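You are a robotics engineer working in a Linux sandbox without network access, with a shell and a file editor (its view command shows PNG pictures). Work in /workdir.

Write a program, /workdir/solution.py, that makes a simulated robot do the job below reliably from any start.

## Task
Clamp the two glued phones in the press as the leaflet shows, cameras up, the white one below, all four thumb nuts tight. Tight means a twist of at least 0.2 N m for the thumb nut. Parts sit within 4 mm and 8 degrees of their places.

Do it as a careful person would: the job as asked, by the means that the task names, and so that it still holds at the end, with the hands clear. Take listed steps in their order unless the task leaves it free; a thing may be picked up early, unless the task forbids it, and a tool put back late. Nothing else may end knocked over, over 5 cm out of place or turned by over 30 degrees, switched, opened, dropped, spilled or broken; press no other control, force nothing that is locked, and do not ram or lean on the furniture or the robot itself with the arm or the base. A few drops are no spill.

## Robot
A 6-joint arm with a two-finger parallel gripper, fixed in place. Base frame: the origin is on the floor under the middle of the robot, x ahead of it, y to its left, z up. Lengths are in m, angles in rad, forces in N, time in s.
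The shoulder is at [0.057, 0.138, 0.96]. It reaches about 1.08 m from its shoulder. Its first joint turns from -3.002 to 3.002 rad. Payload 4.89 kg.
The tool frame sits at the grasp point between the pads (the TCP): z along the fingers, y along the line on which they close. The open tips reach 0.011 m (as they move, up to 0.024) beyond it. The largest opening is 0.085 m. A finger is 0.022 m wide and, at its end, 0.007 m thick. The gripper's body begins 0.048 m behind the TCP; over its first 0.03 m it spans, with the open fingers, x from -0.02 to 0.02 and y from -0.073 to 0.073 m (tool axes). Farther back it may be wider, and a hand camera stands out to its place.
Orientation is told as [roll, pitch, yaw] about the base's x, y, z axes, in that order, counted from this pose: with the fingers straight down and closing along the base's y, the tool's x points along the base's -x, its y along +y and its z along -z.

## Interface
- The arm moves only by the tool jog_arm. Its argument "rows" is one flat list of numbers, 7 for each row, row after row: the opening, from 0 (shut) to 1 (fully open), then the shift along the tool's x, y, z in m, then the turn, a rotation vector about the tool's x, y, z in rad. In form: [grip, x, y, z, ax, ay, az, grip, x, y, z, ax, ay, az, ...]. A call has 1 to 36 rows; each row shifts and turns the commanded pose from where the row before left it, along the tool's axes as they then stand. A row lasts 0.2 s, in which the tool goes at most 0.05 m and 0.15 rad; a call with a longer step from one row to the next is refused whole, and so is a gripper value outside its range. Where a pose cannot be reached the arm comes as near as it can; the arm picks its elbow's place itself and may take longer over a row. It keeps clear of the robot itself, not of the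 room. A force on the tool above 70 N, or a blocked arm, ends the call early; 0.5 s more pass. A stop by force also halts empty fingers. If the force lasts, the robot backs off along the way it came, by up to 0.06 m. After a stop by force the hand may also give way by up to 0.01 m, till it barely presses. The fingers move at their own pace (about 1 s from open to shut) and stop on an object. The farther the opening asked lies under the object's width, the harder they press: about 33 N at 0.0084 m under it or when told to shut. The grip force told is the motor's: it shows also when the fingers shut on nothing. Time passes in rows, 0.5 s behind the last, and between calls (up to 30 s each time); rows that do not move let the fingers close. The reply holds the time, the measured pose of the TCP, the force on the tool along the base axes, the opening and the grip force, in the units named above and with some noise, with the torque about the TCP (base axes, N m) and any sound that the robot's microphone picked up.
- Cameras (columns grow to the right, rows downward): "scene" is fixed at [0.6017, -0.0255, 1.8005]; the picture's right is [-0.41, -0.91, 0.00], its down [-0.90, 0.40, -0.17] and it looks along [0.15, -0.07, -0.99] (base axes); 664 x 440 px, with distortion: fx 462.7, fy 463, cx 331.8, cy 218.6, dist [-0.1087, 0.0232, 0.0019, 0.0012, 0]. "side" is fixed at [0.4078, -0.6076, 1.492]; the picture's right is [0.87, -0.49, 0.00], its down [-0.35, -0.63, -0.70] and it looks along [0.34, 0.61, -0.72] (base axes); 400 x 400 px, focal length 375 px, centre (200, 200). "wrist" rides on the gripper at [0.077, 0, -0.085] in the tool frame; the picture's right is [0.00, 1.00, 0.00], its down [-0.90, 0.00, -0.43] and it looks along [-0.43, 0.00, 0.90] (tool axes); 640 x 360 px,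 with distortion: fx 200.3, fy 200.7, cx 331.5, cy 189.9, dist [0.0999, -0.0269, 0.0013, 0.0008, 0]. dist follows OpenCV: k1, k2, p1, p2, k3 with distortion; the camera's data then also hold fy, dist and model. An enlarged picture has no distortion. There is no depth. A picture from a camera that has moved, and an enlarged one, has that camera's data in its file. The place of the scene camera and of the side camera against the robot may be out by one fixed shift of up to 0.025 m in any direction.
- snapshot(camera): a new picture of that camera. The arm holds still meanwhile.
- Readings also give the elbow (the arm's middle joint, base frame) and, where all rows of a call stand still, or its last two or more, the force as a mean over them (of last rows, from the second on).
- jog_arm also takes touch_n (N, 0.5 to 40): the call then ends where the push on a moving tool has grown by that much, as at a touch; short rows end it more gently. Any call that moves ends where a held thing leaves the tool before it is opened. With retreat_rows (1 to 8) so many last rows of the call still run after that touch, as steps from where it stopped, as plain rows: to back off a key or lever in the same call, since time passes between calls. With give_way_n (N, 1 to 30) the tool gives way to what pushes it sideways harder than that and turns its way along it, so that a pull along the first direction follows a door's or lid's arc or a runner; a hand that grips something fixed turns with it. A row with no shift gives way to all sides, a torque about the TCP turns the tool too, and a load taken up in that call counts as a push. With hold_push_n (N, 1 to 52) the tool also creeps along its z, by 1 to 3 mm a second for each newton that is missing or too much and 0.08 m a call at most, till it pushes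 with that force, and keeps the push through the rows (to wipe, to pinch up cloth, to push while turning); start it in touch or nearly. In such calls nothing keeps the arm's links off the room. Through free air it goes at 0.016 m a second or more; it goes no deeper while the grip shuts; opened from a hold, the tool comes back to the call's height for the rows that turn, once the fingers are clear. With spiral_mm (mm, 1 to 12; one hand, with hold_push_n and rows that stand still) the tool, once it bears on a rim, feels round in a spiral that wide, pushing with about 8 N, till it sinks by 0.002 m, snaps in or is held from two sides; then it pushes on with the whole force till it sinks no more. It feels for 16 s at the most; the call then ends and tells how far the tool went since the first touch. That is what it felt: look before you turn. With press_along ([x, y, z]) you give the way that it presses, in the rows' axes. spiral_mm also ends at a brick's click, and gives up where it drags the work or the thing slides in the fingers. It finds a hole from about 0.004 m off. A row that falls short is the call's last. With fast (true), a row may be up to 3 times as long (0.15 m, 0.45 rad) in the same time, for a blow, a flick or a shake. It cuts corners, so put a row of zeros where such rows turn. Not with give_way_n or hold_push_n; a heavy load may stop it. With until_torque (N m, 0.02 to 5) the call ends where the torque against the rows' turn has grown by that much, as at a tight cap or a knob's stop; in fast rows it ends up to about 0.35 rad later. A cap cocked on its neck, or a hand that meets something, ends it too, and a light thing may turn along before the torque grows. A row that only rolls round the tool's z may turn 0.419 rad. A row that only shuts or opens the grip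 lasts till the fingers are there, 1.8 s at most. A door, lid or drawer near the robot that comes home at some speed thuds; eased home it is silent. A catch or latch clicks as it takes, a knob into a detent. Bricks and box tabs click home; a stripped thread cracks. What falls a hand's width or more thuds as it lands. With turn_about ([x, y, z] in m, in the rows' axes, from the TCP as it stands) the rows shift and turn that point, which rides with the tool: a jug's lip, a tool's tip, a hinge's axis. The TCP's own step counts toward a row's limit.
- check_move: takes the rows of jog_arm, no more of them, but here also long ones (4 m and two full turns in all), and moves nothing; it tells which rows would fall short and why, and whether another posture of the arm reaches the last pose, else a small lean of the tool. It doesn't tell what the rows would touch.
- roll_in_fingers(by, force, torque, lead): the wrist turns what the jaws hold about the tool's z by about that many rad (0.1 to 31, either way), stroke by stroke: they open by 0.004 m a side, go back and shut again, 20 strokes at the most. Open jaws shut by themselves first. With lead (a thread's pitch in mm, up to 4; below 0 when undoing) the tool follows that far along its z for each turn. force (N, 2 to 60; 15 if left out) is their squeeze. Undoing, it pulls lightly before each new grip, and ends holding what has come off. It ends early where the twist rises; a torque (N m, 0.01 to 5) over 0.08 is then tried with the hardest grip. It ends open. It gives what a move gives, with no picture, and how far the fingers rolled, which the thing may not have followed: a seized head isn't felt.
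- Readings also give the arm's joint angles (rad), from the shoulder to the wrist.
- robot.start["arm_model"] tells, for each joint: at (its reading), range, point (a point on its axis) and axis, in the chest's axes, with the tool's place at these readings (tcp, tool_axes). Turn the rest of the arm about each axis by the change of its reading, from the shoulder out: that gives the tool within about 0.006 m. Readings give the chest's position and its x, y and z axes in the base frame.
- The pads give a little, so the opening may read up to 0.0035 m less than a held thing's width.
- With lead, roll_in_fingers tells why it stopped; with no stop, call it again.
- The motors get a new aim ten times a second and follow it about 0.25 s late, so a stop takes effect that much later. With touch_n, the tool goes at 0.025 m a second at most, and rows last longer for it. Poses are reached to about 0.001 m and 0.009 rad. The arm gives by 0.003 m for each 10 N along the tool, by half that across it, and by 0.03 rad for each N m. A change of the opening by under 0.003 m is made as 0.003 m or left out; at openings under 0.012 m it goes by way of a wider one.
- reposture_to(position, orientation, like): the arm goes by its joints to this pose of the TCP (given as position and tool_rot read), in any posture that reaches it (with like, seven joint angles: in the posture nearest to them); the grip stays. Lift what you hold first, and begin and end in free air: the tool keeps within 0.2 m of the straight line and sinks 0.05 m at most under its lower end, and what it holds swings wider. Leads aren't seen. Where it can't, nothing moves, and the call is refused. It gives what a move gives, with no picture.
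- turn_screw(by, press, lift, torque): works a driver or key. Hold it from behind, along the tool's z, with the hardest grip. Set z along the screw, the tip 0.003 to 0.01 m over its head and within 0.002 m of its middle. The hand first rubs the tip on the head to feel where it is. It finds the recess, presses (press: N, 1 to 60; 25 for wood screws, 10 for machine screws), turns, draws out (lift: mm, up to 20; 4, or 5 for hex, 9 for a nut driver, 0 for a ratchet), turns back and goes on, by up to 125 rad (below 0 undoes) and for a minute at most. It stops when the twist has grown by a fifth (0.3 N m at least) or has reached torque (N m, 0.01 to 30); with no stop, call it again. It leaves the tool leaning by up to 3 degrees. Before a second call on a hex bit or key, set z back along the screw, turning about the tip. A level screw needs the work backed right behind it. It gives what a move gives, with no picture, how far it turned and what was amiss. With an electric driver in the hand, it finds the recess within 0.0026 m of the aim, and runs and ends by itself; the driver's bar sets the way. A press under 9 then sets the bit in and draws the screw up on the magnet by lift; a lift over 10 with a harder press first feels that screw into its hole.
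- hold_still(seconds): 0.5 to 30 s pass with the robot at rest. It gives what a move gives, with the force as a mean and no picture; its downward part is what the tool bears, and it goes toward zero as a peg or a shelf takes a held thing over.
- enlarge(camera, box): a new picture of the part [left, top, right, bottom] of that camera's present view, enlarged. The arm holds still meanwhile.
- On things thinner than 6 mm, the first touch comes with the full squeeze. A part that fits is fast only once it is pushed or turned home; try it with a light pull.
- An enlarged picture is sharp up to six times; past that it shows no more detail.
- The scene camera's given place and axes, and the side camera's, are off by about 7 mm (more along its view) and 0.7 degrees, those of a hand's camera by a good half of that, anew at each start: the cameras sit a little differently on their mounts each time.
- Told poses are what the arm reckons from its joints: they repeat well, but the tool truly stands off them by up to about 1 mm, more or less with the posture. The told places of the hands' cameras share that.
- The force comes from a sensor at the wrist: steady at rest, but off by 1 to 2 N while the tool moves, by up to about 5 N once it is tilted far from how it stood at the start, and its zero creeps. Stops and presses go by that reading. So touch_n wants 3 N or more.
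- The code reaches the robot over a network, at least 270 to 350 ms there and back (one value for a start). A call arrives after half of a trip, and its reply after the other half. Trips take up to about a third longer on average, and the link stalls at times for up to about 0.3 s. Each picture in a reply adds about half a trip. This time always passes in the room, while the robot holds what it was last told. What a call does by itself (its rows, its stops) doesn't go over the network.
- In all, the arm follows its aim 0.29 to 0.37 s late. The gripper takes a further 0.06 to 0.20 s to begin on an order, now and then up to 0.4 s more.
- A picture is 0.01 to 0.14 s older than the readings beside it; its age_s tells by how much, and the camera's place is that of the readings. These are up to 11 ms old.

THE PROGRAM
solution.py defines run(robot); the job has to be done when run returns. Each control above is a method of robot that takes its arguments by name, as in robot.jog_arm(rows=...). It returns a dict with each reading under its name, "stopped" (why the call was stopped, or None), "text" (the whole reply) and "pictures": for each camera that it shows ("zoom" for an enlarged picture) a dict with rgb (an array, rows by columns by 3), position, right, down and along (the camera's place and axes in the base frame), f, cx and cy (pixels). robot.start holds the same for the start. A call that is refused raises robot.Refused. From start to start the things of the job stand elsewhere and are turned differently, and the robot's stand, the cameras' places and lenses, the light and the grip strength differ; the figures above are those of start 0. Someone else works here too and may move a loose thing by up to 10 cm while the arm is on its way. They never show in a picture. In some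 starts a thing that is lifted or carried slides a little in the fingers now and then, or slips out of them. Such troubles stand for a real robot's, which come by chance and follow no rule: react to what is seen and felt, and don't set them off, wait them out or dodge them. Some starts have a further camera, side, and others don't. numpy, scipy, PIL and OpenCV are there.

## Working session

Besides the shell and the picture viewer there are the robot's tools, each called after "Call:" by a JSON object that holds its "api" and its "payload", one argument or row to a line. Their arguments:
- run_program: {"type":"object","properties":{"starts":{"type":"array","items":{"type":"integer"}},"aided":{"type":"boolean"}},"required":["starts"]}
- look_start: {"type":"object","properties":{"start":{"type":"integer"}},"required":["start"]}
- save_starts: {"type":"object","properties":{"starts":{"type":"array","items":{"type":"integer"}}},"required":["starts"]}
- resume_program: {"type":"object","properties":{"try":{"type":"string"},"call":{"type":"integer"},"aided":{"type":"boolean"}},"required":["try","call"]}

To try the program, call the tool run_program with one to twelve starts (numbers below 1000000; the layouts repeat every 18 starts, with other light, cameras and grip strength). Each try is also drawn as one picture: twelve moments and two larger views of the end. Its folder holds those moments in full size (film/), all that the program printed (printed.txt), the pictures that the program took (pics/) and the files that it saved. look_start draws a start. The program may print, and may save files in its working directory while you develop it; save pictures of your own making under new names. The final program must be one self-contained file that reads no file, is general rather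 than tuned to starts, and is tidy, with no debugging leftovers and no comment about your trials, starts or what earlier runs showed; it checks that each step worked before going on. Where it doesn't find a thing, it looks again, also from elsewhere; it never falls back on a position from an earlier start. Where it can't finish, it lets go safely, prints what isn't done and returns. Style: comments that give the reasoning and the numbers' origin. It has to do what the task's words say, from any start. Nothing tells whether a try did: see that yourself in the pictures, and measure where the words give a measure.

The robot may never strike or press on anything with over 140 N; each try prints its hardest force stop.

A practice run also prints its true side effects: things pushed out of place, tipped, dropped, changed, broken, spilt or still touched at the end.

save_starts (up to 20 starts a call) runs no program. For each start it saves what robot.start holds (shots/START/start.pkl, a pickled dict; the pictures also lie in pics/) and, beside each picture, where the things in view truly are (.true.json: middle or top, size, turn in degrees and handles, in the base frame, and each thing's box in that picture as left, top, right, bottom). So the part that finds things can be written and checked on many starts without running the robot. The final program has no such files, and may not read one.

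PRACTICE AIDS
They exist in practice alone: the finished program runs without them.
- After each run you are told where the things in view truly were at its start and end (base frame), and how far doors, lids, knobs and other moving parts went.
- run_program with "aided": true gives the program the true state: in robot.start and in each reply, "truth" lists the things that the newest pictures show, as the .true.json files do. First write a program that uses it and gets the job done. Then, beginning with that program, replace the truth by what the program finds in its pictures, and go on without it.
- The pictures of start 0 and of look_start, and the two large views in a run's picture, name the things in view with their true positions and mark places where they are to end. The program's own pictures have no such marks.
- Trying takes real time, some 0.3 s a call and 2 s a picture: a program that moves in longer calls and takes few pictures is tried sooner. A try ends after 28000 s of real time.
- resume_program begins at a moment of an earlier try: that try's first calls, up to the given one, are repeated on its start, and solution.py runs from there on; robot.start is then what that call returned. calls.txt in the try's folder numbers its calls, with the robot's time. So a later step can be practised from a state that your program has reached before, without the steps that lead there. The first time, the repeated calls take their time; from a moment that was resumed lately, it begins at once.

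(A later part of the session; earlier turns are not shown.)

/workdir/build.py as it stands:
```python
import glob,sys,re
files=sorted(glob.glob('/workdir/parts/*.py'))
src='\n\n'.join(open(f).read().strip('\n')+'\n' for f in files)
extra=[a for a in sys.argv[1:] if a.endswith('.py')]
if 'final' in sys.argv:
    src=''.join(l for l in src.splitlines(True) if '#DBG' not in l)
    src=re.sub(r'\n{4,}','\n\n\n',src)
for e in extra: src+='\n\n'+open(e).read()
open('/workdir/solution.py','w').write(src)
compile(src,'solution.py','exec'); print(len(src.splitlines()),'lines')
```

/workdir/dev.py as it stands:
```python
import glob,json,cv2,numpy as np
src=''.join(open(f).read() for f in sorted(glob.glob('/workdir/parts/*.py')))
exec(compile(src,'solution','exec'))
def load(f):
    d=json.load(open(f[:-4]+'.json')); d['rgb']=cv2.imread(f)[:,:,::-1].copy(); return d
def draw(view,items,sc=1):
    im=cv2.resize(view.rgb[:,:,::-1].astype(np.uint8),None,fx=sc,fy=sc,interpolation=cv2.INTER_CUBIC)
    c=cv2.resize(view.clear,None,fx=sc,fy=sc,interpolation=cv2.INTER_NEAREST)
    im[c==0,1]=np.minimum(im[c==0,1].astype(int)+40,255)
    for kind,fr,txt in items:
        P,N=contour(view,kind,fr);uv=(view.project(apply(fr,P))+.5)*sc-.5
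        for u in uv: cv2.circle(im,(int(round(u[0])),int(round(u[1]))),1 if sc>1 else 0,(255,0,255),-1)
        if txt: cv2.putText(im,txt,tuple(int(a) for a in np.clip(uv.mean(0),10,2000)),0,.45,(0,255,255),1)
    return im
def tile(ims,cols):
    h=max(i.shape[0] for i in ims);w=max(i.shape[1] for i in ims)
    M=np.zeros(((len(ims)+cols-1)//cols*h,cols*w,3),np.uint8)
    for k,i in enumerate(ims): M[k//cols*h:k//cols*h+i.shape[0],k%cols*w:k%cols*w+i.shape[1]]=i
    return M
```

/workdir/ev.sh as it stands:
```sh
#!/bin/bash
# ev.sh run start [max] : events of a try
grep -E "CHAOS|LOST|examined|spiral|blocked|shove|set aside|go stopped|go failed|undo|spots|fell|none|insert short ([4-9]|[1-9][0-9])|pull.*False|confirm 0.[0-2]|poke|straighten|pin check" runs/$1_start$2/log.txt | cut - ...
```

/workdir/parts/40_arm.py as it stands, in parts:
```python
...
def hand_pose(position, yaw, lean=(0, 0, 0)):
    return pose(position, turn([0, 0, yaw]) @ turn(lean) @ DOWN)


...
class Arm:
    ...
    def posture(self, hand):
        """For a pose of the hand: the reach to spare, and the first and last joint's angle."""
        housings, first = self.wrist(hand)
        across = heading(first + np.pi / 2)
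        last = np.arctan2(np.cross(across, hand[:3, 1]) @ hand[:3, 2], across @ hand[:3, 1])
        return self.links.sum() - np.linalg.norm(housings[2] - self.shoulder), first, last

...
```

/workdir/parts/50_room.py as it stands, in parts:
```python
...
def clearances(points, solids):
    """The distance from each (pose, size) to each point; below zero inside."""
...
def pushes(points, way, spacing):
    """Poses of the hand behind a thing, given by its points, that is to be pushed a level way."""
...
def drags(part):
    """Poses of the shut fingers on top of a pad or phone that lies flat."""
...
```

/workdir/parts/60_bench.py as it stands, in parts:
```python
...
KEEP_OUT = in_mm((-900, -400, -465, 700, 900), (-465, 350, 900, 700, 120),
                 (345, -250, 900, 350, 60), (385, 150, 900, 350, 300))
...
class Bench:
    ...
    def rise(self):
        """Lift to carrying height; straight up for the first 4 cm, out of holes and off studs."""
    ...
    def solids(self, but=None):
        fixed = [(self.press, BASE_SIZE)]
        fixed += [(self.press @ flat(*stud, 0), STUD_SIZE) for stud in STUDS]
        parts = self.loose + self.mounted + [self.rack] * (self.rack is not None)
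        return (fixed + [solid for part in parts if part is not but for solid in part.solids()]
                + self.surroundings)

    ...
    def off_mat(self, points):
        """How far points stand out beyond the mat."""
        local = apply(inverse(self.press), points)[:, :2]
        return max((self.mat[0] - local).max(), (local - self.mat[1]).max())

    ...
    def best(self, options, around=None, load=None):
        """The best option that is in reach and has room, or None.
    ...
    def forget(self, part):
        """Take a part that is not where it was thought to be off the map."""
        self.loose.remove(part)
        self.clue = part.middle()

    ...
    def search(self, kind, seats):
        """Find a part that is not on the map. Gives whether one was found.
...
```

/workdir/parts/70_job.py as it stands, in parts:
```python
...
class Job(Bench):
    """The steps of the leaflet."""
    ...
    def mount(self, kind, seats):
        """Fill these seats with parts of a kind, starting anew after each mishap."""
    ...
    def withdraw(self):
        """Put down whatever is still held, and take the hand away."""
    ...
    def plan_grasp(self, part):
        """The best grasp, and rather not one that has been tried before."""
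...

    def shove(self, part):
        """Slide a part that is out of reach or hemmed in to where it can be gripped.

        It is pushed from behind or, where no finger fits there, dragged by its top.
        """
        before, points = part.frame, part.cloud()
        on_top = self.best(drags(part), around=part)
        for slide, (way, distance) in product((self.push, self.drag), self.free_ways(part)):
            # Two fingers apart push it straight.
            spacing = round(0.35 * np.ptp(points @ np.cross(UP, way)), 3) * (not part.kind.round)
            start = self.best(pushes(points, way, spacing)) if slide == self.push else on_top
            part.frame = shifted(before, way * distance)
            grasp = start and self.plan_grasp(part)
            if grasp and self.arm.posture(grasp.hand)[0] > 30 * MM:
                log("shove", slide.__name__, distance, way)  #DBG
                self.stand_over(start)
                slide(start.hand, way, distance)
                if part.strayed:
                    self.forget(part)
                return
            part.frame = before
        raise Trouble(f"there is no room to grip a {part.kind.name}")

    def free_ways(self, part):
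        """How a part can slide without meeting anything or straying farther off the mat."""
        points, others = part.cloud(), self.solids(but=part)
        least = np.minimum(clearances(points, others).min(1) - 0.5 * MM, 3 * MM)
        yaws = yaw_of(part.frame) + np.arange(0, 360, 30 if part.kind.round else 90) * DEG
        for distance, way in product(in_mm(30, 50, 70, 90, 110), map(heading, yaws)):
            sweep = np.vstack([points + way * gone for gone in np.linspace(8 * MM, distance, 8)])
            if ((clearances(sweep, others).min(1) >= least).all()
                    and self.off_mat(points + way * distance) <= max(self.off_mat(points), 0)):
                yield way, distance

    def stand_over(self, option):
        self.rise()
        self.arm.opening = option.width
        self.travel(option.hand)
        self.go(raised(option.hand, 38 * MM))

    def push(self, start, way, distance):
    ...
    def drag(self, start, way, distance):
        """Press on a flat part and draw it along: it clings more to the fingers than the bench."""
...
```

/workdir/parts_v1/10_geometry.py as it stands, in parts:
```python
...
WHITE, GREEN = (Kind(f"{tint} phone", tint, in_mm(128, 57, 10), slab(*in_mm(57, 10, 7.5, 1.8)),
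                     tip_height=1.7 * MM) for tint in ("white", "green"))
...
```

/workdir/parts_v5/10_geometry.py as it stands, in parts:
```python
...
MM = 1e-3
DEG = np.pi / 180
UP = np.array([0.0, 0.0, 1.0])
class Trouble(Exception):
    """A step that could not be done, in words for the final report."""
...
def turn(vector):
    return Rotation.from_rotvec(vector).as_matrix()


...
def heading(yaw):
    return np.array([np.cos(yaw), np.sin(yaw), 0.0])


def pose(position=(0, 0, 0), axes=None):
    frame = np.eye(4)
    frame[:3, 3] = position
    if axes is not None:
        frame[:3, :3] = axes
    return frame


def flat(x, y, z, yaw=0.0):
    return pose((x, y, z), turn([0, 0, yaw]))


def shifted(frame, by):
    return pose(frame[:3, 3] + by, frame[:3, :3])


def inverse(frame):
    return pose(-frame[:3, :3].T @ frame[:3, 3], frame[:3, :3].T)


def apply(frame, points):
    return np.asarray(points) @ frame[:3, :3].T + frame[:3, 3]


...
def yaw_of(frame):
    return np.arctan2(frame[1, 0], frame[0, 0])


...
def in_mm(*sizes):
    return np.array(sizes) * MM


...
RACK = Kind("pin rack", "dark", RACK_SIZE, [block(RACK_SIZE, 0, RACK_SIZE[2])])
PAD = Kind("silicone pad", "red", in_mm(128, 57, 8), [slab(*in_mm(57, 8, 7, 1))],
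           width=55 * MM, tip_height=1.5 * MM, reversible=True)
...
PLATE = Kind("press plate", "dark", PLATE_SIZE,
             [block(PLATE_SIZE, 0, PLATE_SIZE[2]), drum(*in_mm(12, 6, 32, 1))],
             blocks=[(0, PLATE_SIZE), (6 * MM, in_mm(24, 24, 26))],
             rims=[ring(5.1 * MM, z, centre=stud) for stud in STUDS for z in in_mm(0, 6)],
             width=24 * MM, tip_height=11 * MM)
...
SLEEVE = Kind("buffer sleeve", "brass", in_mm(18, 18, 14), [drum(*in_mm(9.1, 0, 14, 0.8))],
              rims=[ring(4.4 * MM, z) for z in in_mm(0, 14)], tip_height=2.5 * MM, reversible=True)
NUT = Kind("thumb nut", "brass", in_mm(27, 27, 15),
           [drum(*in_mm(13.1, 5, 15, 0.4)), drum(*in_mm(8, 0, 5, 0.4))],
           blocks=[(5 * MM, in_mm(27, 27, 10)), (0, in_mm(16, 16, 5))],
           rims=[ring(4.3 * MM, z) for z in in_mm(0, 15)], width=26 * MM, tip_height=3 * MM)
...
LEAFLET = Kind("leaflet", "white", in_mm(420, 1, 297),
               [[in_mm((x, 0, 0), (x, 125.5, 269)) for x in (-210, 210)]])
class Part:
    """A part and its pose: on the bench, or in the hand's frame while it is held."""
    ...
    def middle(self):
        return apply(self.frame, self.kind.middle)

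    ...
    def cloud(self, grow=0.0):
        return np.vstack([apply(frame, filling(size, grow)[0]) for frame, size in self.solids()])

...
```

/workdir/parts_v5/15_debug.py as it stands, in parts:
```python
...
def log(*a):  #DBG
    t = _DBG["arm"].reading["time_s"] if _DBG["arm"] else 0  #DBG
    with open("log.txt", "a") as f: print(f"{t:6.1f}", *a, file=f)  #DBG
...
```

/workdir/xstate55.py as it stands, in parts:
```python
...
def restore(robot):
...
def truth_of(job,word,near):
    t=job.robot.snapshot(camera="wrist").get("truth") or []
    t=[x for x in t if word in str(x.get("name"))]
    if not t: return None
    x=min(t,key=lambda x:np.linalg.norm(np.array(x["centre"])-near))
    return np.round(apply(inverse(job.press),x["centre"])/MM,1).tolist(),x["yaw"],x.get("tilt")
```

```bash
cd /workdir && cat > t42.py <<'EOF'
# offline: is there a grasp, push or drag wherever a part could be moved to?
import sys,pickle,re,time
from dev import *
import dev
dev.log=lambda *a:None
def nums(s): return np.array([float(x) for x in re.findall(r'-?\d+\.?\d*(?:e[-+]?\d+)?',s)])
class R: pass
def build(L):
    r=R(); r.start=pickle.load(open(f'shots/{L}/start.pkl','rb'))
    j=Job(r)
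    s=54+L; d=f'runs/{"021" if s<66 else "025"}_start{s}/log.txt'; lines=open(d).read().splitlines()
    p=nums([l for l in lines if ' press [' in l][0])[1:7]; j.press=flat(*p[:3]*MM,p[5]*DEG); j.level=j.press[2,3]
    j.mat=nums([l for l in lines if ' mat [' in l][0])[1:].reshape(2,2)*MM
    f=nums([l for l in lines if ' leaflet ' in l][0])[2:]
    leaf=(j.press@pose(f[:3]*MM,turn(f[3:]*DEG))@pose(axes=turn([-25*DEG,0,0])),LEAFLET.size+in_mm(30,30,30))
    j.surroundings=[(j.press@flat((x0+x1)/2,(y0+y1)/2,0),np.array([x1-x0,y1-y0,h])) for x0,y0,x1,y1,h in KEEP_OUT]+[leaf]
    T={}
    for c in ('scene','side','wrist'):
        try:
            for t in json.load(open(f'shots/{L}/pics/000_{c}.true.json'))['things']: T[t['name'],*t['centre']]=t
        except FileNotFoundError: pass
    K={'silicone pad':PAD,'glued phone':WHITE,'press plate':PLATE,'buffer sleeve':SLEEVE,'thumb nut':NUT}
    j.loose=[Part(K[t['name']],flat(*t['centre'][:2],j.level,t['yaw']*DEG)) for t in T.values() if t['name'] in K]
    j.rack=Part(RACK,j.press@flat(-205*MM,105*MM,0))
    j.arm.aim=hand_pose(apply(j.press,[0,0,.2]),0)
    j.stand_over=lambda o:None
    return j,leaf
def one(L):
    j,leaf=build(L); out=[]; n=dict(grasp=0,push=0,drag=0,none=0); how=[]
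    j.push=lambda *a:how.append('push'); j.drag=lambda *a:how.append('drag')
    real=(leaf[0],LEAFLET.size)
    for part in list(j.loose):
        home=part.frame
        for r,a in product((.06,.1),range(0,360,30)):
            part.frame=shifted(home,r*heading(a*DEG+r*100)); pts=part.cloud(); loc=apply(inverse(j.press),pts)
            others=[s for s in j.solids(but=part) if not any(s is x for x in j.surroundings)]+[real]
            if loc[:,0].min()<-.464 or loc[:,1].min()<-.24 or clearances(pts,others).min()<2*MM: continue
            at=apply(inverse(j.press),part.frame[:3,3]); yaw=yaw_of(inverse(j.press)@part.frame)/DEG; before=part.frame
            if j.plan_grasp(part): n['grasp']+=1; continue
            try: j.shove(part); n[how[-1]]+=1
            except Trouble:
                n['none']+=1; out.append(f'{part.kind.name[-6:]}({at[0]/MM:.0f},{at[1]/MM:.0f},{yaw:.0f})')
        part.frame=home
    return f'{L} {len(j.loose)} {n} '+' '.join(out)
if __name__=='__main__':
    from multiprocessing import Pool
    for s in Pool(2).imap(one,[int(a) for a in sys.argv[1:]] or range(18)): print(s,flush=True)
EOF
OMP_NUM_THREADS=1 OPENBLAS_NUM_THREADS=1 timeout 570 python3 t42.py > t42.out 2>&1; cat t42.out
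```

```text
0 14 {'grasp': 153, 'push': 1, 'drag': 3, 'none': 16} sleeve(-217,296,-92) sleeve(-248,297,-92) sleeve(-275,282,-92) sleeve(-176,222,-92) sleeve(-175,253,-92) sleeve(-190,280,-92) sleeve(-134,244,-92) sleeve(-150,293,-92) sleeve(-188,327,-92) sleeve(-239,338,-92) sleeve(-288,322,-92) sleeve(-323,284,-92) sleeve(337,-201,77) sleeve(379,-210,77) sleeve(363,-161,77) sleeve(-134,173,81)
1 14 {'grasp': 135, 'push': 0, 'drag': 3, 'none': 1}  plate(335,67,21)
2 14 {'grasp': 118, 'push': 0, 'drag': 6, 'none': 5}  plate(335,13,-22)  plate(346,63,-22) mb nut(141,195,-19) mb nut(90,206,-19) mb nut(41,190,-19)
3 14 {'grasp': 148, 'push': 3, 'drag': 1, 'none': 6}  plate(343,63,119) sleeve(79,170,97) sleeve(165,216,97) sleeve(115,227,97) sleeve(66,211,97) sleeve(31,173,97)
4 14 {'grasp': 118, 'push': 0, 'drag': 0, 'none': 17}  plate(342,10,12)  plate(340,61,12) sleeve(363,99,133) sleeve(361,150,133) sleeve(332,194,133) sleeve(286,217,133) sleeve(191,186,133) sleeve(340,52,133) sleeve(370,-211,75) sleeve(363,-181,75) sleeve(341,-159,75) sleeve(408,-231,75) sleeve(405,-179,75) sleeve(377,-136,75) sleeve(331,-112,75) mb nut(59,165,-121) mb nut(89,173,-121)
5 14 {'grasp': 138, 'push': 1, 'drag': 1, 'none': 4} mb nut(75,170,118) mb nut(132,154,118) mb nut(134,201,118) mb nut(84,212,118)
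6 14 {'grasp': 157, 'push': 8, 'drag': 2, 'none': 16} ne pad(-295,290,-170) ne pad(-180,237,-170) ne pad(-196,286,-170) ne pad(-235,321,-170) ne pad(-286,331,-170) ne pad(-335,315,-170) ne pad(-369,277,-170) sleeve(351,-132,-174) sleeve(367,-105,-174) sleeve(368,-74,-174) sleeve(353,-47,-174) sleeve(364,-172,-174) sleeve(398,-134,-174) sleeve(409,-83,-174) sleeve(393,-34,-174) sleeve(355,1,-174)
7 14 {'grasp': 126, 'push': 1, 'drag': 3, 'none': 7}  phone(355,-127,88)  plate(349,13,89)  plate(360,64,89)  plate(344,113,89) sleeve(-114,162,21) sleeve(-145,163,21) sleeve(-135,204,21)
8 14 {'grasp': 142, 'push': 0, 'drag': 0, 'none': 14} sleeve(-131,131,-174) sleeve(-74,114,-174) sleeve(-71,161,-174) sleeve(-122,172,-174) sleeve(354,-29,-136) sleeve(370,-2,-136) sleeve(370,29,-136) sleeve(355,56,-136) sleeve(367,-70,-136) sleeve(401,-31,-136) sleeve(412,19,-136) sleeve(396,69,-136) sleeve(358,103,-136) sleeve(307,114,-136)
9 14 {'grasp': 127, 'push': 0, 'drag': 2, 'none': 0} 
10 14 {'grasp': 143, 'push': 0, 'drag': 0, 'none': 1} sleeve(-21,171,137)
11 14 {'grasp': 155, 'push': 2, 'drag': 0, 'none': 6} sleeve(-47,164,76) sleeve(-22,63,76) sleeve(38,162,76) sleeve(40,210,76) sleeve(-11,220,76) sleeve(15,170,-168)
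12 14 {'grasp': 159, 'push': 1, 'drag': 1, 'none': 7} ne pad(-210,195,69) ne pad(-199,245,69) ne pad(-214,295,69) ne pad(-353,325,69) sleeve(105,186,-105) mb nut(361,-214,134) mb nut(345,-164,134)
13 14 {'grasp': 123, 'push': 1, 'drag': 1, 'none': 8} sleeve(-246,178,-37) sleeve(-261,206,-37) sleeve(-220,219,-37) sleeve(-258,253,-37) sleeve(-118,171,71) sleeve(-149,171,71) sleeve(-89,202,71) sleeve(-140,213,71)
14 14 {'grasp': 132, 'push': 0, 'drag': 0, 'none': 15}  plate(335,-12,5)  plate(346,38,5) sleeve(57,181,150) sleeve(7,192,150) sleeve(340,82,-164) sleeve(357,108,-164) sleeve(357,139,-164) sleeve(342,167,-164) sleeve(353,41,-164) sleeve(388,80,-164) sleeve(399,130,-164) sleeve(383,180,-164) sleeve(344,214,-164) sleeve(294,225,-164) sleeve(244,209,-164)
15 14 {'grasp': 118, 'push': 0, 'drag': 0, 'none': 9} sleeve(356,-70,-13) sleeve(372,-44,-13) sleeve(372,-13,-13) sleeve(357,15,-13) sleeve(368,-111,-13) sleeve(403,-72,-13) sleeve(414,-22,-13) sleeve(398,28,-13) sleeve(359,62,-13)
16 14 {'grasp': 136, 'push': 4, 'drag': 0, 'none': 7} ne pad(-309,231,-176) ne pad(-267,188,-176) ne pad(-282,215,-176) ne pad(-331,273,-176) ne pad(-380,257,-176)  plate(352,47,-1)  plate(336,96,-1)
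17 14 {'grasp': 124, 'push': 0, 'drag': 1, 'none': 1}  plate(338,77,-29)
```

```bash
cd /workdir && cat > t43.py <<'EOF'
import glob,re,numpy as np
def nums(s): return np.array([float(x) for x in re.findall(r'-?\d+\.?\d*(?:e[-+]?\d+)?',s)])
seen=set(); tot=set()
for d in sorted(glob.glob('runs/0*_start*')):
    r=d.split('/')[1][:3]; s=int(d.split('start')[1])
    if r not in ('014','015','016','019','021','025','028','031','032','033'): continue
    try: L=[l for l in open(d+'/log.txt').read().splitlines() if 'hypothesis' not in l]
    except: continue
    tot.add(s); lost=False; first=None; last=None; nm=0
    for i,l in enumerate(L):
        if '=== mount' in l: nm+=1
        if 'LOST' in l or 'set aside' in l or 'shove' in l or 'blocked' in l or 'confirm 0.0' in l or 'confirm 0.1' in l or 'confirm 0.2' in l: lost=True
        if 'gripped' in l:
            if first is not None and (s,first[0]) not in seen:
                seen.add((s,first[0])); dv=last[:2]-first[1]
                print(r,s,'L%d'%(s%18),'t%.0f'%first[2],first[0],first[1],'->',np.round(last[:2]),'d %.0f'%np.hypot(*dv))
            first=None; lost=False
        m=re.search(r'examined (.*?) \[(.*?)\] score (\S+) at \[(.*?)\]',l)
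        if m and not lost:
            if first is None: first=(m.group(1),nums(m.group(2)),float(l.split()[0]))
            last=nums(m.group(4))
print(len(tot),len(seen))
EOF
python3 t43.py
```

```text
014 12 L12 t228 green phone [224. -73.] -> [296. -49.] d 76
015 0 L0 t279 green phone [235. -94.] -> [234. -95.] d 1
015 6 L6 t261 green phone [175. -60.] -> [ 157. -153.] d 94
016 18 L0 t444 press plate [229. 101.] -> [231.   8.] d 93
016 19 L1 t202 silicone pad [-180.  -63.] -> [-232. -108.] d 69
016 21 L3 t423 buffer sleeve [ 139. -227.] -> [ 193. -219.] d 54
016 26 L8 t541 buffer sleeve [313.  14.] -> [331. 105.] d 93
016 32 L14 t323 silicone pad [-182.  -21.] -> [-218. -101.] d 87
019 36 L0 t174 white phone [  74. -152.] -> [ 59. -99.] d 55
019 42 L6 t381 silicone pad [-279.  232.] -> [-280.  231.] d 2
021 54 L0 t224 green phone [236. -93.] -> [235. -94.] d 1
021 58 L4 t128 silicone pad [-130. -141.] -> [ -68. -134.] d 62
021 59 L5 t371 buffer sleeve [-349.  -35.] -> [-434.  -50.] d 86
021 60 L6 t247 green phone [175. -60.] -> [176. -60.] d 1
021 60 L6 t358 press plate [202.  64.] -> [167. 102.] d 52
021 62 L8 t145 silicone pad [ 0. 30.] -> [ -91. -125.] d 180
021 62 L8 t501 thumb nut [ 0. 30.] -> [  47. -198.] d 233
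025 67 L13 t1278 thumb nut [-80.  92.] -> [-54. 134.] d 49
025 68 L14 t304 press plate [247.  34.] -> [246.  34.] d 1
025 70 L16 t176 white phone [ 238. -158.] -> [ 184. -155.] d 54
025 73 L1 t171 white phone [ 194. -166.] -> [ 137. -177.] d 58
028 56 L2 t266 silicone pad [-374.   -7.] -> [-283.    1.] d 91
028 58 L4 t383 buffer sleeve [ 309. -211.] -> [ 266. -122.] d 99
028 79 L7 t291 press plate [260.  60.] -> [259.  60.] d 1
031 64 L10 t339 buffer sleeve [ -54. -168.] -> [ -94. -137.] d 51
031 88 L16 t140 silicone pad [-314. -171.] -> [-395. -212.] d 91
031 92 L2 t192 silicone pad [-176.  -64.] -> [-231.  -74.] d 56
031 94 L4 t242 green phone [188. -80.] -> [ 171. -164.] d 85
032 200 L2 t249 silicone pad [-372.   -7.] -> [-375.   -6.] d 3
032 204 L6 t221 silicone pad [-312.  -22.] -> [-288.   55.] d 81
032 205 L7 t291 press plate [260.  59.] -> [259.  59.] d 1
032 89 L17 t352 buffer sleeve [  93. -197.] -> [ 182. -158.] d 98
032 95 L5 t252 silicone pad [-205.  -69.] -> [-259. -124.] d 77
032 96 L6 t269 silicone pad [-279.  233.] -> [-280.  233.] d 1
032 97 L7 t435 thumb nut [  95. -199.] -> [ 178. -149.] d 97
032 99 L9 t244 silicone pad [-191.   27.] -> [-283.   47.] d 94
88 36
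```

```bash
cd /workdir && python3 - <<'EOF'
s=open('t42.py').read()
s=s.replace("if loc[:,0].min()<-.464 or","if under(pts) or loc[:,0].max()>.342 or loc[:,0].min()<-.464 or")
s=s.replace("    for part in list(j.loose):\n","""    foot=leaf[0]@pose(axes=turn([25*DEG,0,0]))
    def under(pts):
        q=apply(inverse(foot),pts); return ((abs(q[:,0])<.21)&(q[:,1]>-.004)&(q[:,1]<.135)).any()
    for part in list(j.loose):
""")
s=s.replace("            try: j.shove(part); n[how[-1]]+=1\n","""            part.strayed=True; g=j.plan_grasp(part); part.strayed=False
            if g: n['anyhow']+=1; continue
            try: j.shove(part); n[how[-1]]+=1
""").replace("n=dict(grasp=0,","n=dict(grasp=0,anyhow=0,")
s=s.replace("{yaw:.0f})')","{yaw:.0f}|{clearances(pts,[real]).min()/MM:.0f},r{j.arm.posture(hand_pose(before[:3,3],0))[0]/MM:.0f})')")
open('t42.py','w').write(s)
EOF
OMP_NUM_THREADS=1 OPENBLAS_NUM_THREADS=1 timeout 1500 python3 t42.py > t42.out 2>&1; cat t42.out
```

```text
0 14 {'grasp': 137, 'anyhow': 1, 'push': 0, 'drag': 3, 'none': 11} sleeve(-217,296,-92|88,r-166) sleeve(-248,297,-92|91,r-173) sleeve(-275,282,-92|107,r-164) sleeve(-176,222,-92|19,r-86) sleeve(-175,253,-92|47,r-117) sleeve(-190,280,-92|72,r-146) sleeve(-188,327,-92|115,r-193) sleeve(-239,338,-92|128,r-212) sleeve(-288,322,-92|120,r-207) sleeve(-323,284,-92|154,r-178) sleeve(-134,173,81|6,r-32)
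1 14 {'grasp': 125, 'anyhow': 0, 'push': 0, 'drag': 3, 'none': 0} 
2 14 {'grasp': 110, 'anyhow': 0, 'push': 0, 'drag': 6, 'none': 0} 
3 14 {'grasp': 139, 'anyhow': 0, 'push': 3, 'drag': 1, 'none': 1} sleeve(31,173,97|3,r-1)
4 14 {'grasp': 114, 'anyhow': 2, 'push': 0, 'drag': 0, 'none': 2} sleeve(332,194,133|81,r-118) sleeve(286,217,133|37,r-121)
5 14 {'grasp': 131, 'anyhow': 4, 'push': 0, 'drag': 0, 'none': 0} 
6 14 {'grasp': 153, 'anyhow': 0, 'push': 8, 'drag': 1, 'none': 6} ne pad(-295,290,-170|107,r-81) ne pad(-196,286,-170|73,r-55) ne pad(-235,321,-170|107,r-97) ne pad(-286,331,-170|123,r-119) ne pad(-335,315,-170|145,r-117) ne pad(-369,277,-170|183,r-91)
7 14 {'grasp': 120, 'anyhow': 3, 'push': 0, 'drag': 0, 'none': 0} 
8 14 {'grasp': 138, 'anyhow': 3, 'push': 0, 'drag': 0, 'none': 1} sleeve(-122,172,-174|24,r121)
9 14 {'grasp': 118, 'anyhow': 0, 'push': 0, 'drag': 2, 'none': 0} 
10 14 {'grasp': 134, 'anyhow': 0, 'push': 0, 'drag': 0, 'none': 1} sleeve(-21,171,137|5,r23)
11 14 {'grasp': 150, 'anyhow': 3, 'push': 1, 'drag': 0, 'none': 1} sleeve(-22,63,76|101,r237)
12 14 {'grasp': 145, 'anyhow': 1, 'push': 1, 'drag': 1, 'none': 1} ne pad(-353,325,69|141,r-114)
13 14 {'grasp': 113, 'anyhow': 4, 'push': 0, 'drag': 0, 'none': 3} sleeve(-261,206,-37|14,r12) sleeve(-258,253,-37|36,r-34) sleeve(-118,171,71|5,r72)
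14 14 {'grasp': 129, 'anyhow': 0, 'push': 0, 'drag': 0, 'none': 4} sleeve(57,181,150|13,r-54) sleeve(7,192,150|5,r-56) sleeve(294,225,-164|60,r-166) sleeve(244,209,-164|12,r-133)
15 14 {'grasp': 110, 'anyhow': 0, 'push': 0, 'drag': 0, 'none': 0} 
16 14 {'grasp': 126, 'anyhow': 0, 'push': 4, 'drag': 0, 'none': 5} ne pad(-309,231,-176|49,r-51) ne pad(-267,188,-176|14,r-1) ne pad(-282,215,-176|24,r-30) ne pad(-331,273,-176|78,r-97) ne pad(-380,257,-176|123,r-92)
17 14 {'grasp': 112, 'anyhow': 0, 'push': 0, 'drag': 0, 'none': 0} 
```

```bash
cd /workdir && python3 - <<'EOF'
p='parts/70_job.py'
s=open(p).read()
a=s.index('    def shove(self, part):'); b=s.index('    def stand_over(')
new='''    def shove(self, part):
        """Slide a part that is out of reach or hemmed in to where it can be gripped."""
        before = part.frame
        for slide, start, way, distance in self.slides(part):
            part.frame = shifted(before, way * distance)
            end = start._replace(hand=shifted(start.hand, way * distance))
            grasp = self.best([end], around=part) and self.plan_grasp(part)
            if grasp and self.arm.posture(grasp.hand)[0] > 30 * MM:
                log("shove", slide.__name__, distance, way)  #DBG
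                self.stand_over(start)
                slide(start.hand, way, distance)
                if part.strayed:
                    self.forget(part)
                return
            part.frame = before
        raise Trouble(f"there is no room to grip a {part.kind.name}")

    def slides(self, part):
        """A part can be pushed from behind or, where no finger fits there, dragged by its top."""
        points = part.cloud()
        for way, distance in self.free_ways(part, 12 if part.kind.round else 4):
            # Two fingers apart push it straight.
            spacing = round(0.35 * np.ptp(points @ np.cross(UP, way)), 3) * (not part.kind.round)
            if start := self.best(pushes(points, way, spacing)):
                yield self.push, start, way, distance
        if start := self.best(drags(part), around=part):
            for way, distance in self.free_ways(part, 12):
                yield self.drag, start, way, distance

    def free_ways(self, part, count):
        """Along which of so many directions, and how far, a part meets nothing on its way."""
        points, others = part.cloud(), self.solids(but=part)
        least = np.minimum(clearances(points, others).min(1) - 0.5 * MM, 3 * MM)
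        yaws = yaw_of(part.frame) + np.arange(count) * 2 * np.pi / count
        for distance, way in product(in_mm(30, 50, 70, 90, 110, 150, 190), map(heading, yaws)):
            sweep = np.vstack([points + way * gone for gone in np.linspace(8 * MM, distance, 10)])
            if ((clearances(sweep, others).min(1) >= least).all()
                    and self.off_mat(points + way * distance) <= max(self.off_mat(points), 0)):
                yield way, distance

'''
s=s[:a]+new+s[b:]
open(p,'w').write(s)
EOF
OMP_NUM_THREADS=1 OPENBLAS_NUM_THREADS=1 timeout 1500 python3 t42.py > t42.out 2>&1; cat t42.out
```

```text
0 14 {'grasp': 137, 'anyhow': 1, 'push': 0, 'drag': 3, 'none': 11} sleeve(-217,296,-92|88,r-166) sleeve(-248,297,-92|91,r-173) sleeve(-275,282,-92|107,r-164) sleeve(-176,222,-92|19,r-86) sleeve(-175,253,-92|47,r-117) sleeve(-190,280,-92|72,r-146) sleeve(-188,327,-92|115,r-193) sleeve(-239,338,-92|128,r-212) sleeve(-288,322,-92|120,r-207) sleeve(-323,284,-92|154,r-178) sleeve(-134,173,81|6,r-32)
1 14 {'grasp': 125, 'anyhow': 0, 'push': 0, 'drag': 3, 'none': 0} 
2 14 {'grasp': 110, 'anyhow': 0, 'push': 0, 'drag': 6, 'none': 0} 
3 14 {'grasp': 139, 'anyhow': 0, 'push': 3, 'drag': 1, 'none': 1} sleeve(31,173,97|3,r-1)
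4 14 {'grasp': 114, 'anyhow': 2, 'push': 0, 'drag': 0, 'none': 2} sleeve(332,194,133|81,r-118) sleeve(286,217,133|37,r-121)
5 14 {'grasp': 131, 'anyhow': 4, 'push': 0, 'drag': 0, 'none': 0} 
6 14 {'grasp': 153, 'anyhow': 0, 'push': 7, 'drag': 8, 'none': 0} 
7 14 {'grasp': 120, 'anyhow': 3, 'push': 0, 'drag': 0, 'none': 0} 
8 14 {'grasp': 138, 'anyhow': 3, 'push': 0, 'drag': 0, 'none': 1} sleeve(-122,172,-174|24,r121)
9 14 {'grasp': 118, 'anyhow': 0, 'push': 0, 'drag': 2, 'none': 0} 
10 14 {'grasp': 134, 'anyhow': 0, 'push': 0, 'drag': 0, 'none': 1} sleeve(-21,171,137|5,r23)
11 14 {'grasp': 150, 'anyhow': 3, 'push': 1, 'drag': 0, 'none': 1} sleeve(-22,63,76|101,r237)
12 14 {'grasp': 145, 'anyhow': 1, 'push': 0, 'drag': 3, 'none': 0} 
13 14 {'grasp': 113, 'anyhow': 4, 'push': 0, 'drag': 0, 'none': 3} sleeve(-261,206,-37|14,r12) sleeve(-258,253,-37|36,r-34) sleeve(-118,171,71|5,r72)
14 14 {'grasp': 129, 'anyhow': 0, 'push': 0, 'drag': 0, 'none': 4} sleeve(57,181,150|13,r-54) sleeve(7,192,150|5,r-56) sleeve(294,225,-164|60,r-166) sleeve(244,209,-164|12,r-133)
15 14 {'grasp': 110, 'anyhow': 0, 'push': 0, 'drag': 0, 'none': 0} 
16 14 {'grasp': 126, 'anyhow': 0, 'push': 4, 'drag': 4, 'none': 1} ne pad(-267,188,-176|14,r-1)
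17 14 {'grasp': 112, 'anyhow': 0, 'push': 0, 'drag': 0, 'none': 0} 
```

```bash
cd /workdir && cat xstate55.py > xdrag.py && cat >> xdrag.py <<'EOF'
def run(robot):
    job=restore(robot)
    job.clue=apply(job.press,in_mm(-420,10,4))
    job.mount(PAD,[job.press@flat(0,0,54*MM)])
    job.withdraw()
    print("".join(l[:170]+"\n" for l in open("log.txt").read().splitlines() if "hypothesis" not in l and ": none" not in l))
EOF
python3 build.py xdrag.py; grep "=== mount" runs/033_start55/log.txt; awk '$2>175 && $2<200' runs/033_start55/calls.txt | tr '\n' ';'
```

```text
2262 lines
  43.4 === mount stop pin real 64
  77.7 === mount stop pin real 100
 102.5 === mount silicone pad real 131
 131.9 === mount white phone real 171
 159.6 === mount silicone pad real 207
 186.7 === mount green phone real 242
 217.8 === mount green phone real 280
 247.7 === mount silicone pad real 314
 258.8 === mount silicone pad real 327
94 176.3 s jog_arm;95 176.6 s enlarge;96 178.8 s jog_arm;97 183.3 s jog_arm;98 184.7 s jog_arm;99 186.7 s jog_arm;100 187.0 s enlarge;101 189.9 s jog_arm;102 190.2 s enlarge;103 192.4 s jog_arm;104 192.7 s enlarge;105 194.3 s jog_arm;106 196.3 s jog_arm;107 198.1 s jog_arm;
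```

Call:
{"api": "resume_program", "payload": {
  "try": "033_start55",
  "call": 160,
  "aided": true
}}

```text
start 55: the program ran to its end; ended at 505 s after 84 calls; force stops 0; side effects: none; picture: runs/036_start55/film.png
truly, at the start (base frame, m): silicone pad middle [0.611, 0.192, 0.734], turned 180.0 degrees; glued phone middle [0.624, -0.224, 0.735], turned -94.0 degrees; silicone pad middle [0.727, 0.151, 0.734], turned -93.0 degrees; glued phone middle [0.72, -0.251, 0.735], turned 97.0 degrees; silicone pad middle [0.737, 0.325, 0.734], turned -172.0 degrees; press plate middle [0.851, -0.264, 0.746], turned -69.0 degrees; stop pin middle [0.895, 0.195, 0.761], turned -90.0 degrees; stop pin middle [0.895, 0.155, 0.761], turned -90.0 degrees; buffer sleeve middle [0.822, 0.132, 0.737], turned 92.0 degrees; buffer sleeve middle [0.582, -0.072, 0.737], turned -141.0 degrees; buffer sleeve middle [0.864, 0.099, 0.737], turned 16.0 degrees; buffer sleeve middle [0.644, 0.122, 0.737], turned 96.0 degrees; thumb nut middle [0.652, -0.009, 0.737], turned 46.0 degrees; thumb nut middle [0.581, 0.27, 0.737], turned 10.0 degrees; thumb nut middle [0.583, 0.066, 0.737], turned -137.0 degrees; thumb nut middle [0.686, -0.115, 0.737], turned -90.0 degrees
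truly, at the end (base frame, m): silicone pad middle [0.79, -0.029, 0.752], turned 90.0 degrees; glued phone middle [0.79, -0.03, 0.761], turned -90.0 degrees; silicone pad middle [0.79, -0.029, 0.77], turned -90.0 degrees; glued phone middle [0.79, -0.029, 0.779], turned -90.0 degrees; silicone pad middle [0.79, -0.029, 0.788], turned 90.0 degrees; press plate middle [0.851, -0.264, 0.746], turned -69.0 degrees; stop pin middle [0.79, -0.099, 0.763], turned -100.0 degrees; stop pin middle [0.79, 0.04, 0.763], turned -89.0 degrees; buffer sleeve middle [0.822, 0.132, 0.737], turned 92.0 degrees; buffer sleeve middle [0.582, -0.072, 0.737], turned -141.0 degrees; buffer sleeve middle [0.864, 0.099, 0.737], turned 16.0 degrees; buffer sleeve middle [0.644, 0.122, 0.737], turned 96.0 degrees; thumb nut middle [0.652, -0.009, 0.737], turned 46.0 degrees; thumb nut middle [0.581, 0.27, 0.737], turned 10.0 degrees; thumb nut middle [0.583, 0.066, 0.737], turned -137.0 degrees; thumb nut middle [0.686, -0.115, 0.737], turned -90.0 degrees
.7   best of 1 (0.0s) cost 3.8/16.6 gap 51.1 yaw/lean 99.0 [  0. -15.   0.] spare 0.141 j6 -1.50 w 0.0 True
 339.7   best of 16360 (0.7s) cost 21.3/46.7 gap 5.4 yaw/lean 9.0 [ -0. -45.   0.] spare 0.301 j6 0.16 w 55.0 True
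 339.7 shove drag 0.03 [-0.78090282 -0.62465254  0.        ]
 364.5 shoved None [4.3, 5.1, 7.6] [-22.  -17.9  -1.4]
 367.1 === mount silicone pad real 63
 388.8 examined silicone pad [-402.  -14.] score 0.88 at [-408.2   -6.     4. ] lean 0 s002 TRUTH off [-1. -0. -1.] tilt 0
 388.8   best of 420 (0.5s) cost 3.8/18.0 gap 44.3 yaw/lean 99.0 [ -0. -15.   0.] spare 0.131 j6 -1.49 w 0.0 True
 388.8   best of 1 (0.0s) cost 3.8/17.0 gap 49.0 yaw/lean 99.0 [ -0. -15.   0.] spare 0.160 j6 -1.49 w 0.0 True
 388.8   best of 1 (0.0s) cost 3.8/14.4 gap 63.2 yaw/lean 99.0 [ -0. -15.   0.] spare 0.160 j6 -1.51 w 0.0 True
 388.8   best of 16184 (0.6s) cost 3.3/33.3 gap 2.0 yaw/lean 9.0 [0. 0. 0.] spare 0.160 j6 0.15 w 55.0 True
 388.8 shove drag 0.03 [-0.77869258 -0.62740567  0.        ]
 413.5 shoved None [4.5, 2.8, 6.4] [-22.5 -18.4  -0.2]
 414.9 === mount silicone pad real 118
 436.7 examined silicone pad [-389.  -29.] score 0.94 at [-393.9  -23.2    4. ] lean 0 s003 TRUTH off [-1. -1. -1.] tilt 0
 436.7   best of 16360 (0.6s) cost 15.9/41.2 gap 5.6 yaw/lean 9.0 [  0. -15.   0.] spare 0.239 j6 0.17 w 55.0 True
 456.9 gripped 0.0548 True [-42.5   0.   36.6] [178.5  -0.  -23.3] [0.2, 0.8, 3.2]
 461.5   best of 48 (0.1s) cost 0.2/0.4 gap 25.9 yaw/lean 15.0 [ -0. -15.   0.] spare 0.348 j6 -0.16 w 55.0 True
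 467.9 set aside short 0.1 lean 0 at [-244.  -69.    0.] True
 473.3 === mount silicone pad real 174
 473.3   best of 2 (0.0s) cost 0.0/0.6 gap 60.9 yaw/lean 15.0 [0. 0. 0.] spare 0.235 j6 -0.14 w 55.0 True
 474.9 sight silicone pad 1.0 [-1.  -0.1 -0.1] [ 0.   0.  -0.3] s004
 474.9   best of 2 (0.0s) cost 0.0/0.7 gap 60.3 yaw/lean 15.0 [0. 0. 0.] spare 0.234 j6 -0.14 w 55.0 True
 477.4 sight silicone pad 0.96 [-0.3 -0.3  0.2] [0. 0. 0.] s005
 483.0 gripped 0.0548 True [ 0.1  0.  22. ] [180.  -0.   0.] [1.3, -0.2, 2.8]
 485.4   best of 2 (0.0s) cost 0.0/6.9 gap 1.8 yaw/lean -90.0 [0. 0. 0.] spare 0.194 j6 1.35 w 55.0 True
 489.4 held silicone pad 0.95 [ 0.4  0.  -0.4] [ 0.  -0.   0.1]
 489.4   steady 0.97 [ 0.3  0.  -0.1] [-0.  -0.2  0.1] s006
 489.4   best of 2 (0.0s) cost 0.0/6.6 gap 1.7 yaw/lean -90.0 [-0.  0.  0.] spare 0.194 j6 1.34 w 55.0 True
 492.1 settle [ 0.28 -0.1  -0.42]
 495.4 insert short -0.2  [0.7, 0.7, 4.1] 0.0548
 498.6 confirm 1.00
```

```bash
cd /workdir && cat xstate55.py > xdrag.py && cat >> xdrag.py <<'EOF'
def run(robot):
    job=restore(robot)
    job.mounted=[p for p in job.mounted if p.kind is not GREEN]
    part=Part(GREEN,flat(0.72,-0.251,job.level,97*DEG)); job.loose.append(part)
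    start=job.best(drags(part),around=part)
    way,distance=[p for p in job.free_ways(part,12) if p[1]>0.04][0]
    job.stand_over(start)
    print(truth_of(job,"phone",part.middle()),way@job.press[:3,:3],distance)
    job.drag(start.hand,way,distance); job.rise()
    print(truth_of(job,"phone",part.middle()))
    print("".join(l[:170]+"\n" for l in open("log.txt").read().splitlines() if "hypothesis" not in l and ": none" not in l))
EOF
python3 build.py xdrag.py; for s in 54 57 58 59 60 62 63 66 68 69 70; do echo "== $s"; ./ev.sh 033 $s | grep -v "go stopped\|LOST\|pin check\|spiral\|: none" | cut -c1-125 | head -40; done > ev033.txt; wc ev033.txt; grep -c CHAOS ev033.txt; grep "examined" ev033.txt | awk '{print}' | grep -o "score [0-9.]*" | sort | uniq -c | head -12
```

```text
2267 lines
  208  2991 15768 ev033.txt
45
      1 score 0.31
      1 score 0.38
      1 score 0.39
      1 score 0.45
      1 score 0.47
      2 score 0.56
      1 score 0.58
      1 score 0.66
      1 score 0.68
      1 score 0.71
      1 score 0.72
      1 score 0.73
```

Call:
{"api": "resume_program", "payload": {
  "try": "033_start55",
  "call": 99,
  "aided": true
}}

```text
start 55: the program ran to its end; ended at 206 s after 12 calls; force stops 0; side effects: none; picture: runs/037_start55/film.png
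truly, at the start (base frame, m): silicone pad middle [0.611, 0.192, 0.734], turned 180.0 degrees; glued phone middle [0.624, -0.224, 0.735], turned -94.0 degrees; silicone pad middle [0.727, 0.151, 0.734], turned -93.0 degrees; glued phone middle [0.72, -0.251, 0.735], turned 97.0 degrees; silicone pad middle [0.737, 0.325, 0.734], turned -172.0 degrees; press plate middle [0.851, -0.264, 0.746], turned -69.0 degrees; stop pin middle [0.895, 0.195, 0.761], turned -90.0 degrees; stop pin middle [0.895, 0.155, 0.761], turned -90.0 degrees; buffer sleeve middle [0.822, 0.132, 0.737], turned 92.0 degrees; buffer sleeve middle [0.582, -0.072, 0.737], turned -141.0 degrees; buffer sleeve middle [0.864, 0.099, 0.737], turned 16.0 degrees; buffer sleeve middle [0.644, 0.122, 0.737], turned 96.0 degrees; thumb nut middle [0.652, -0.009, 0.737], turned 46.0 degrees; thumb nut middle [0.581, 0.27, 0.737], turned 10.0 degrees; thumb nut middle [0.583, 0.066, 0.737], turned -137.0 degrees; thumb nut middle [0.686, -0.115, 0.737], turned -90.0 degrees
truly, at the end (base frame, m): silicone pad middle [0.79, -0.029, 0.752], turned 90.0 degrees; glued phone middle [0.79, -0.03, 0.761], turned -90.0 degrees; silicone pad middle [0.789, -0.029, 0.77], turned -90.0 degrees; glued phone middle [0.714, -0.203, 0.735], turned 97.0 degrees; silicone pad middle [0.737, 0.325, 0.734], turned -172.0 degrees; press plate middle [0.851, -0.264, 0.746], turned -69.0 degrees; stop pin middle [0.79, -0.099, 0.763], turned -100.0 degrees; stop pin middle [0.79, 0.041, 0.763], turned -90.0 degrees; buffer sleeve middle [0.822, 0.132, 0.737], turned 92.0 degrees; buffer sleeve middle [0.582, -0.072, 0.737], turned -141.0 degrees; buffer sleeve middle [0.864, 0.099, 0.737], turned 16.0 degrees; buffer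 sleeve middle [0.644, 0.122, 0.737], turned 96.0 degrees; thumb nut middle [0.652, -0.009, 0.737], turned 46.0 degrees; thumb nut middle [0.581, 0.27, 0.737], turned 10.0 degrees; thumb nut middle [0.583, 0.066, 0.737], turned -137.0 degrees; thumb nut middle [0.686, -0.115, 0.737], turned -90.0 degrees
([221.5, -68.9, 6.4], 97.0, 0) [-0.99244488 -0.12269415  0.        ] 0.05
([173.5, -75.0, 6.4], 97.0, 0)
 186.7   best of 4 (0.0s) cost 0.0/0.1 gap 44.0 yaw/lean -83.0 [0. 0. 0.] spare 0.222 j6 0.89 w 0.0 True
 201.5 shoved None [0.4, -2.5, 8.3] [-5.2 47.8 -0.1]
```

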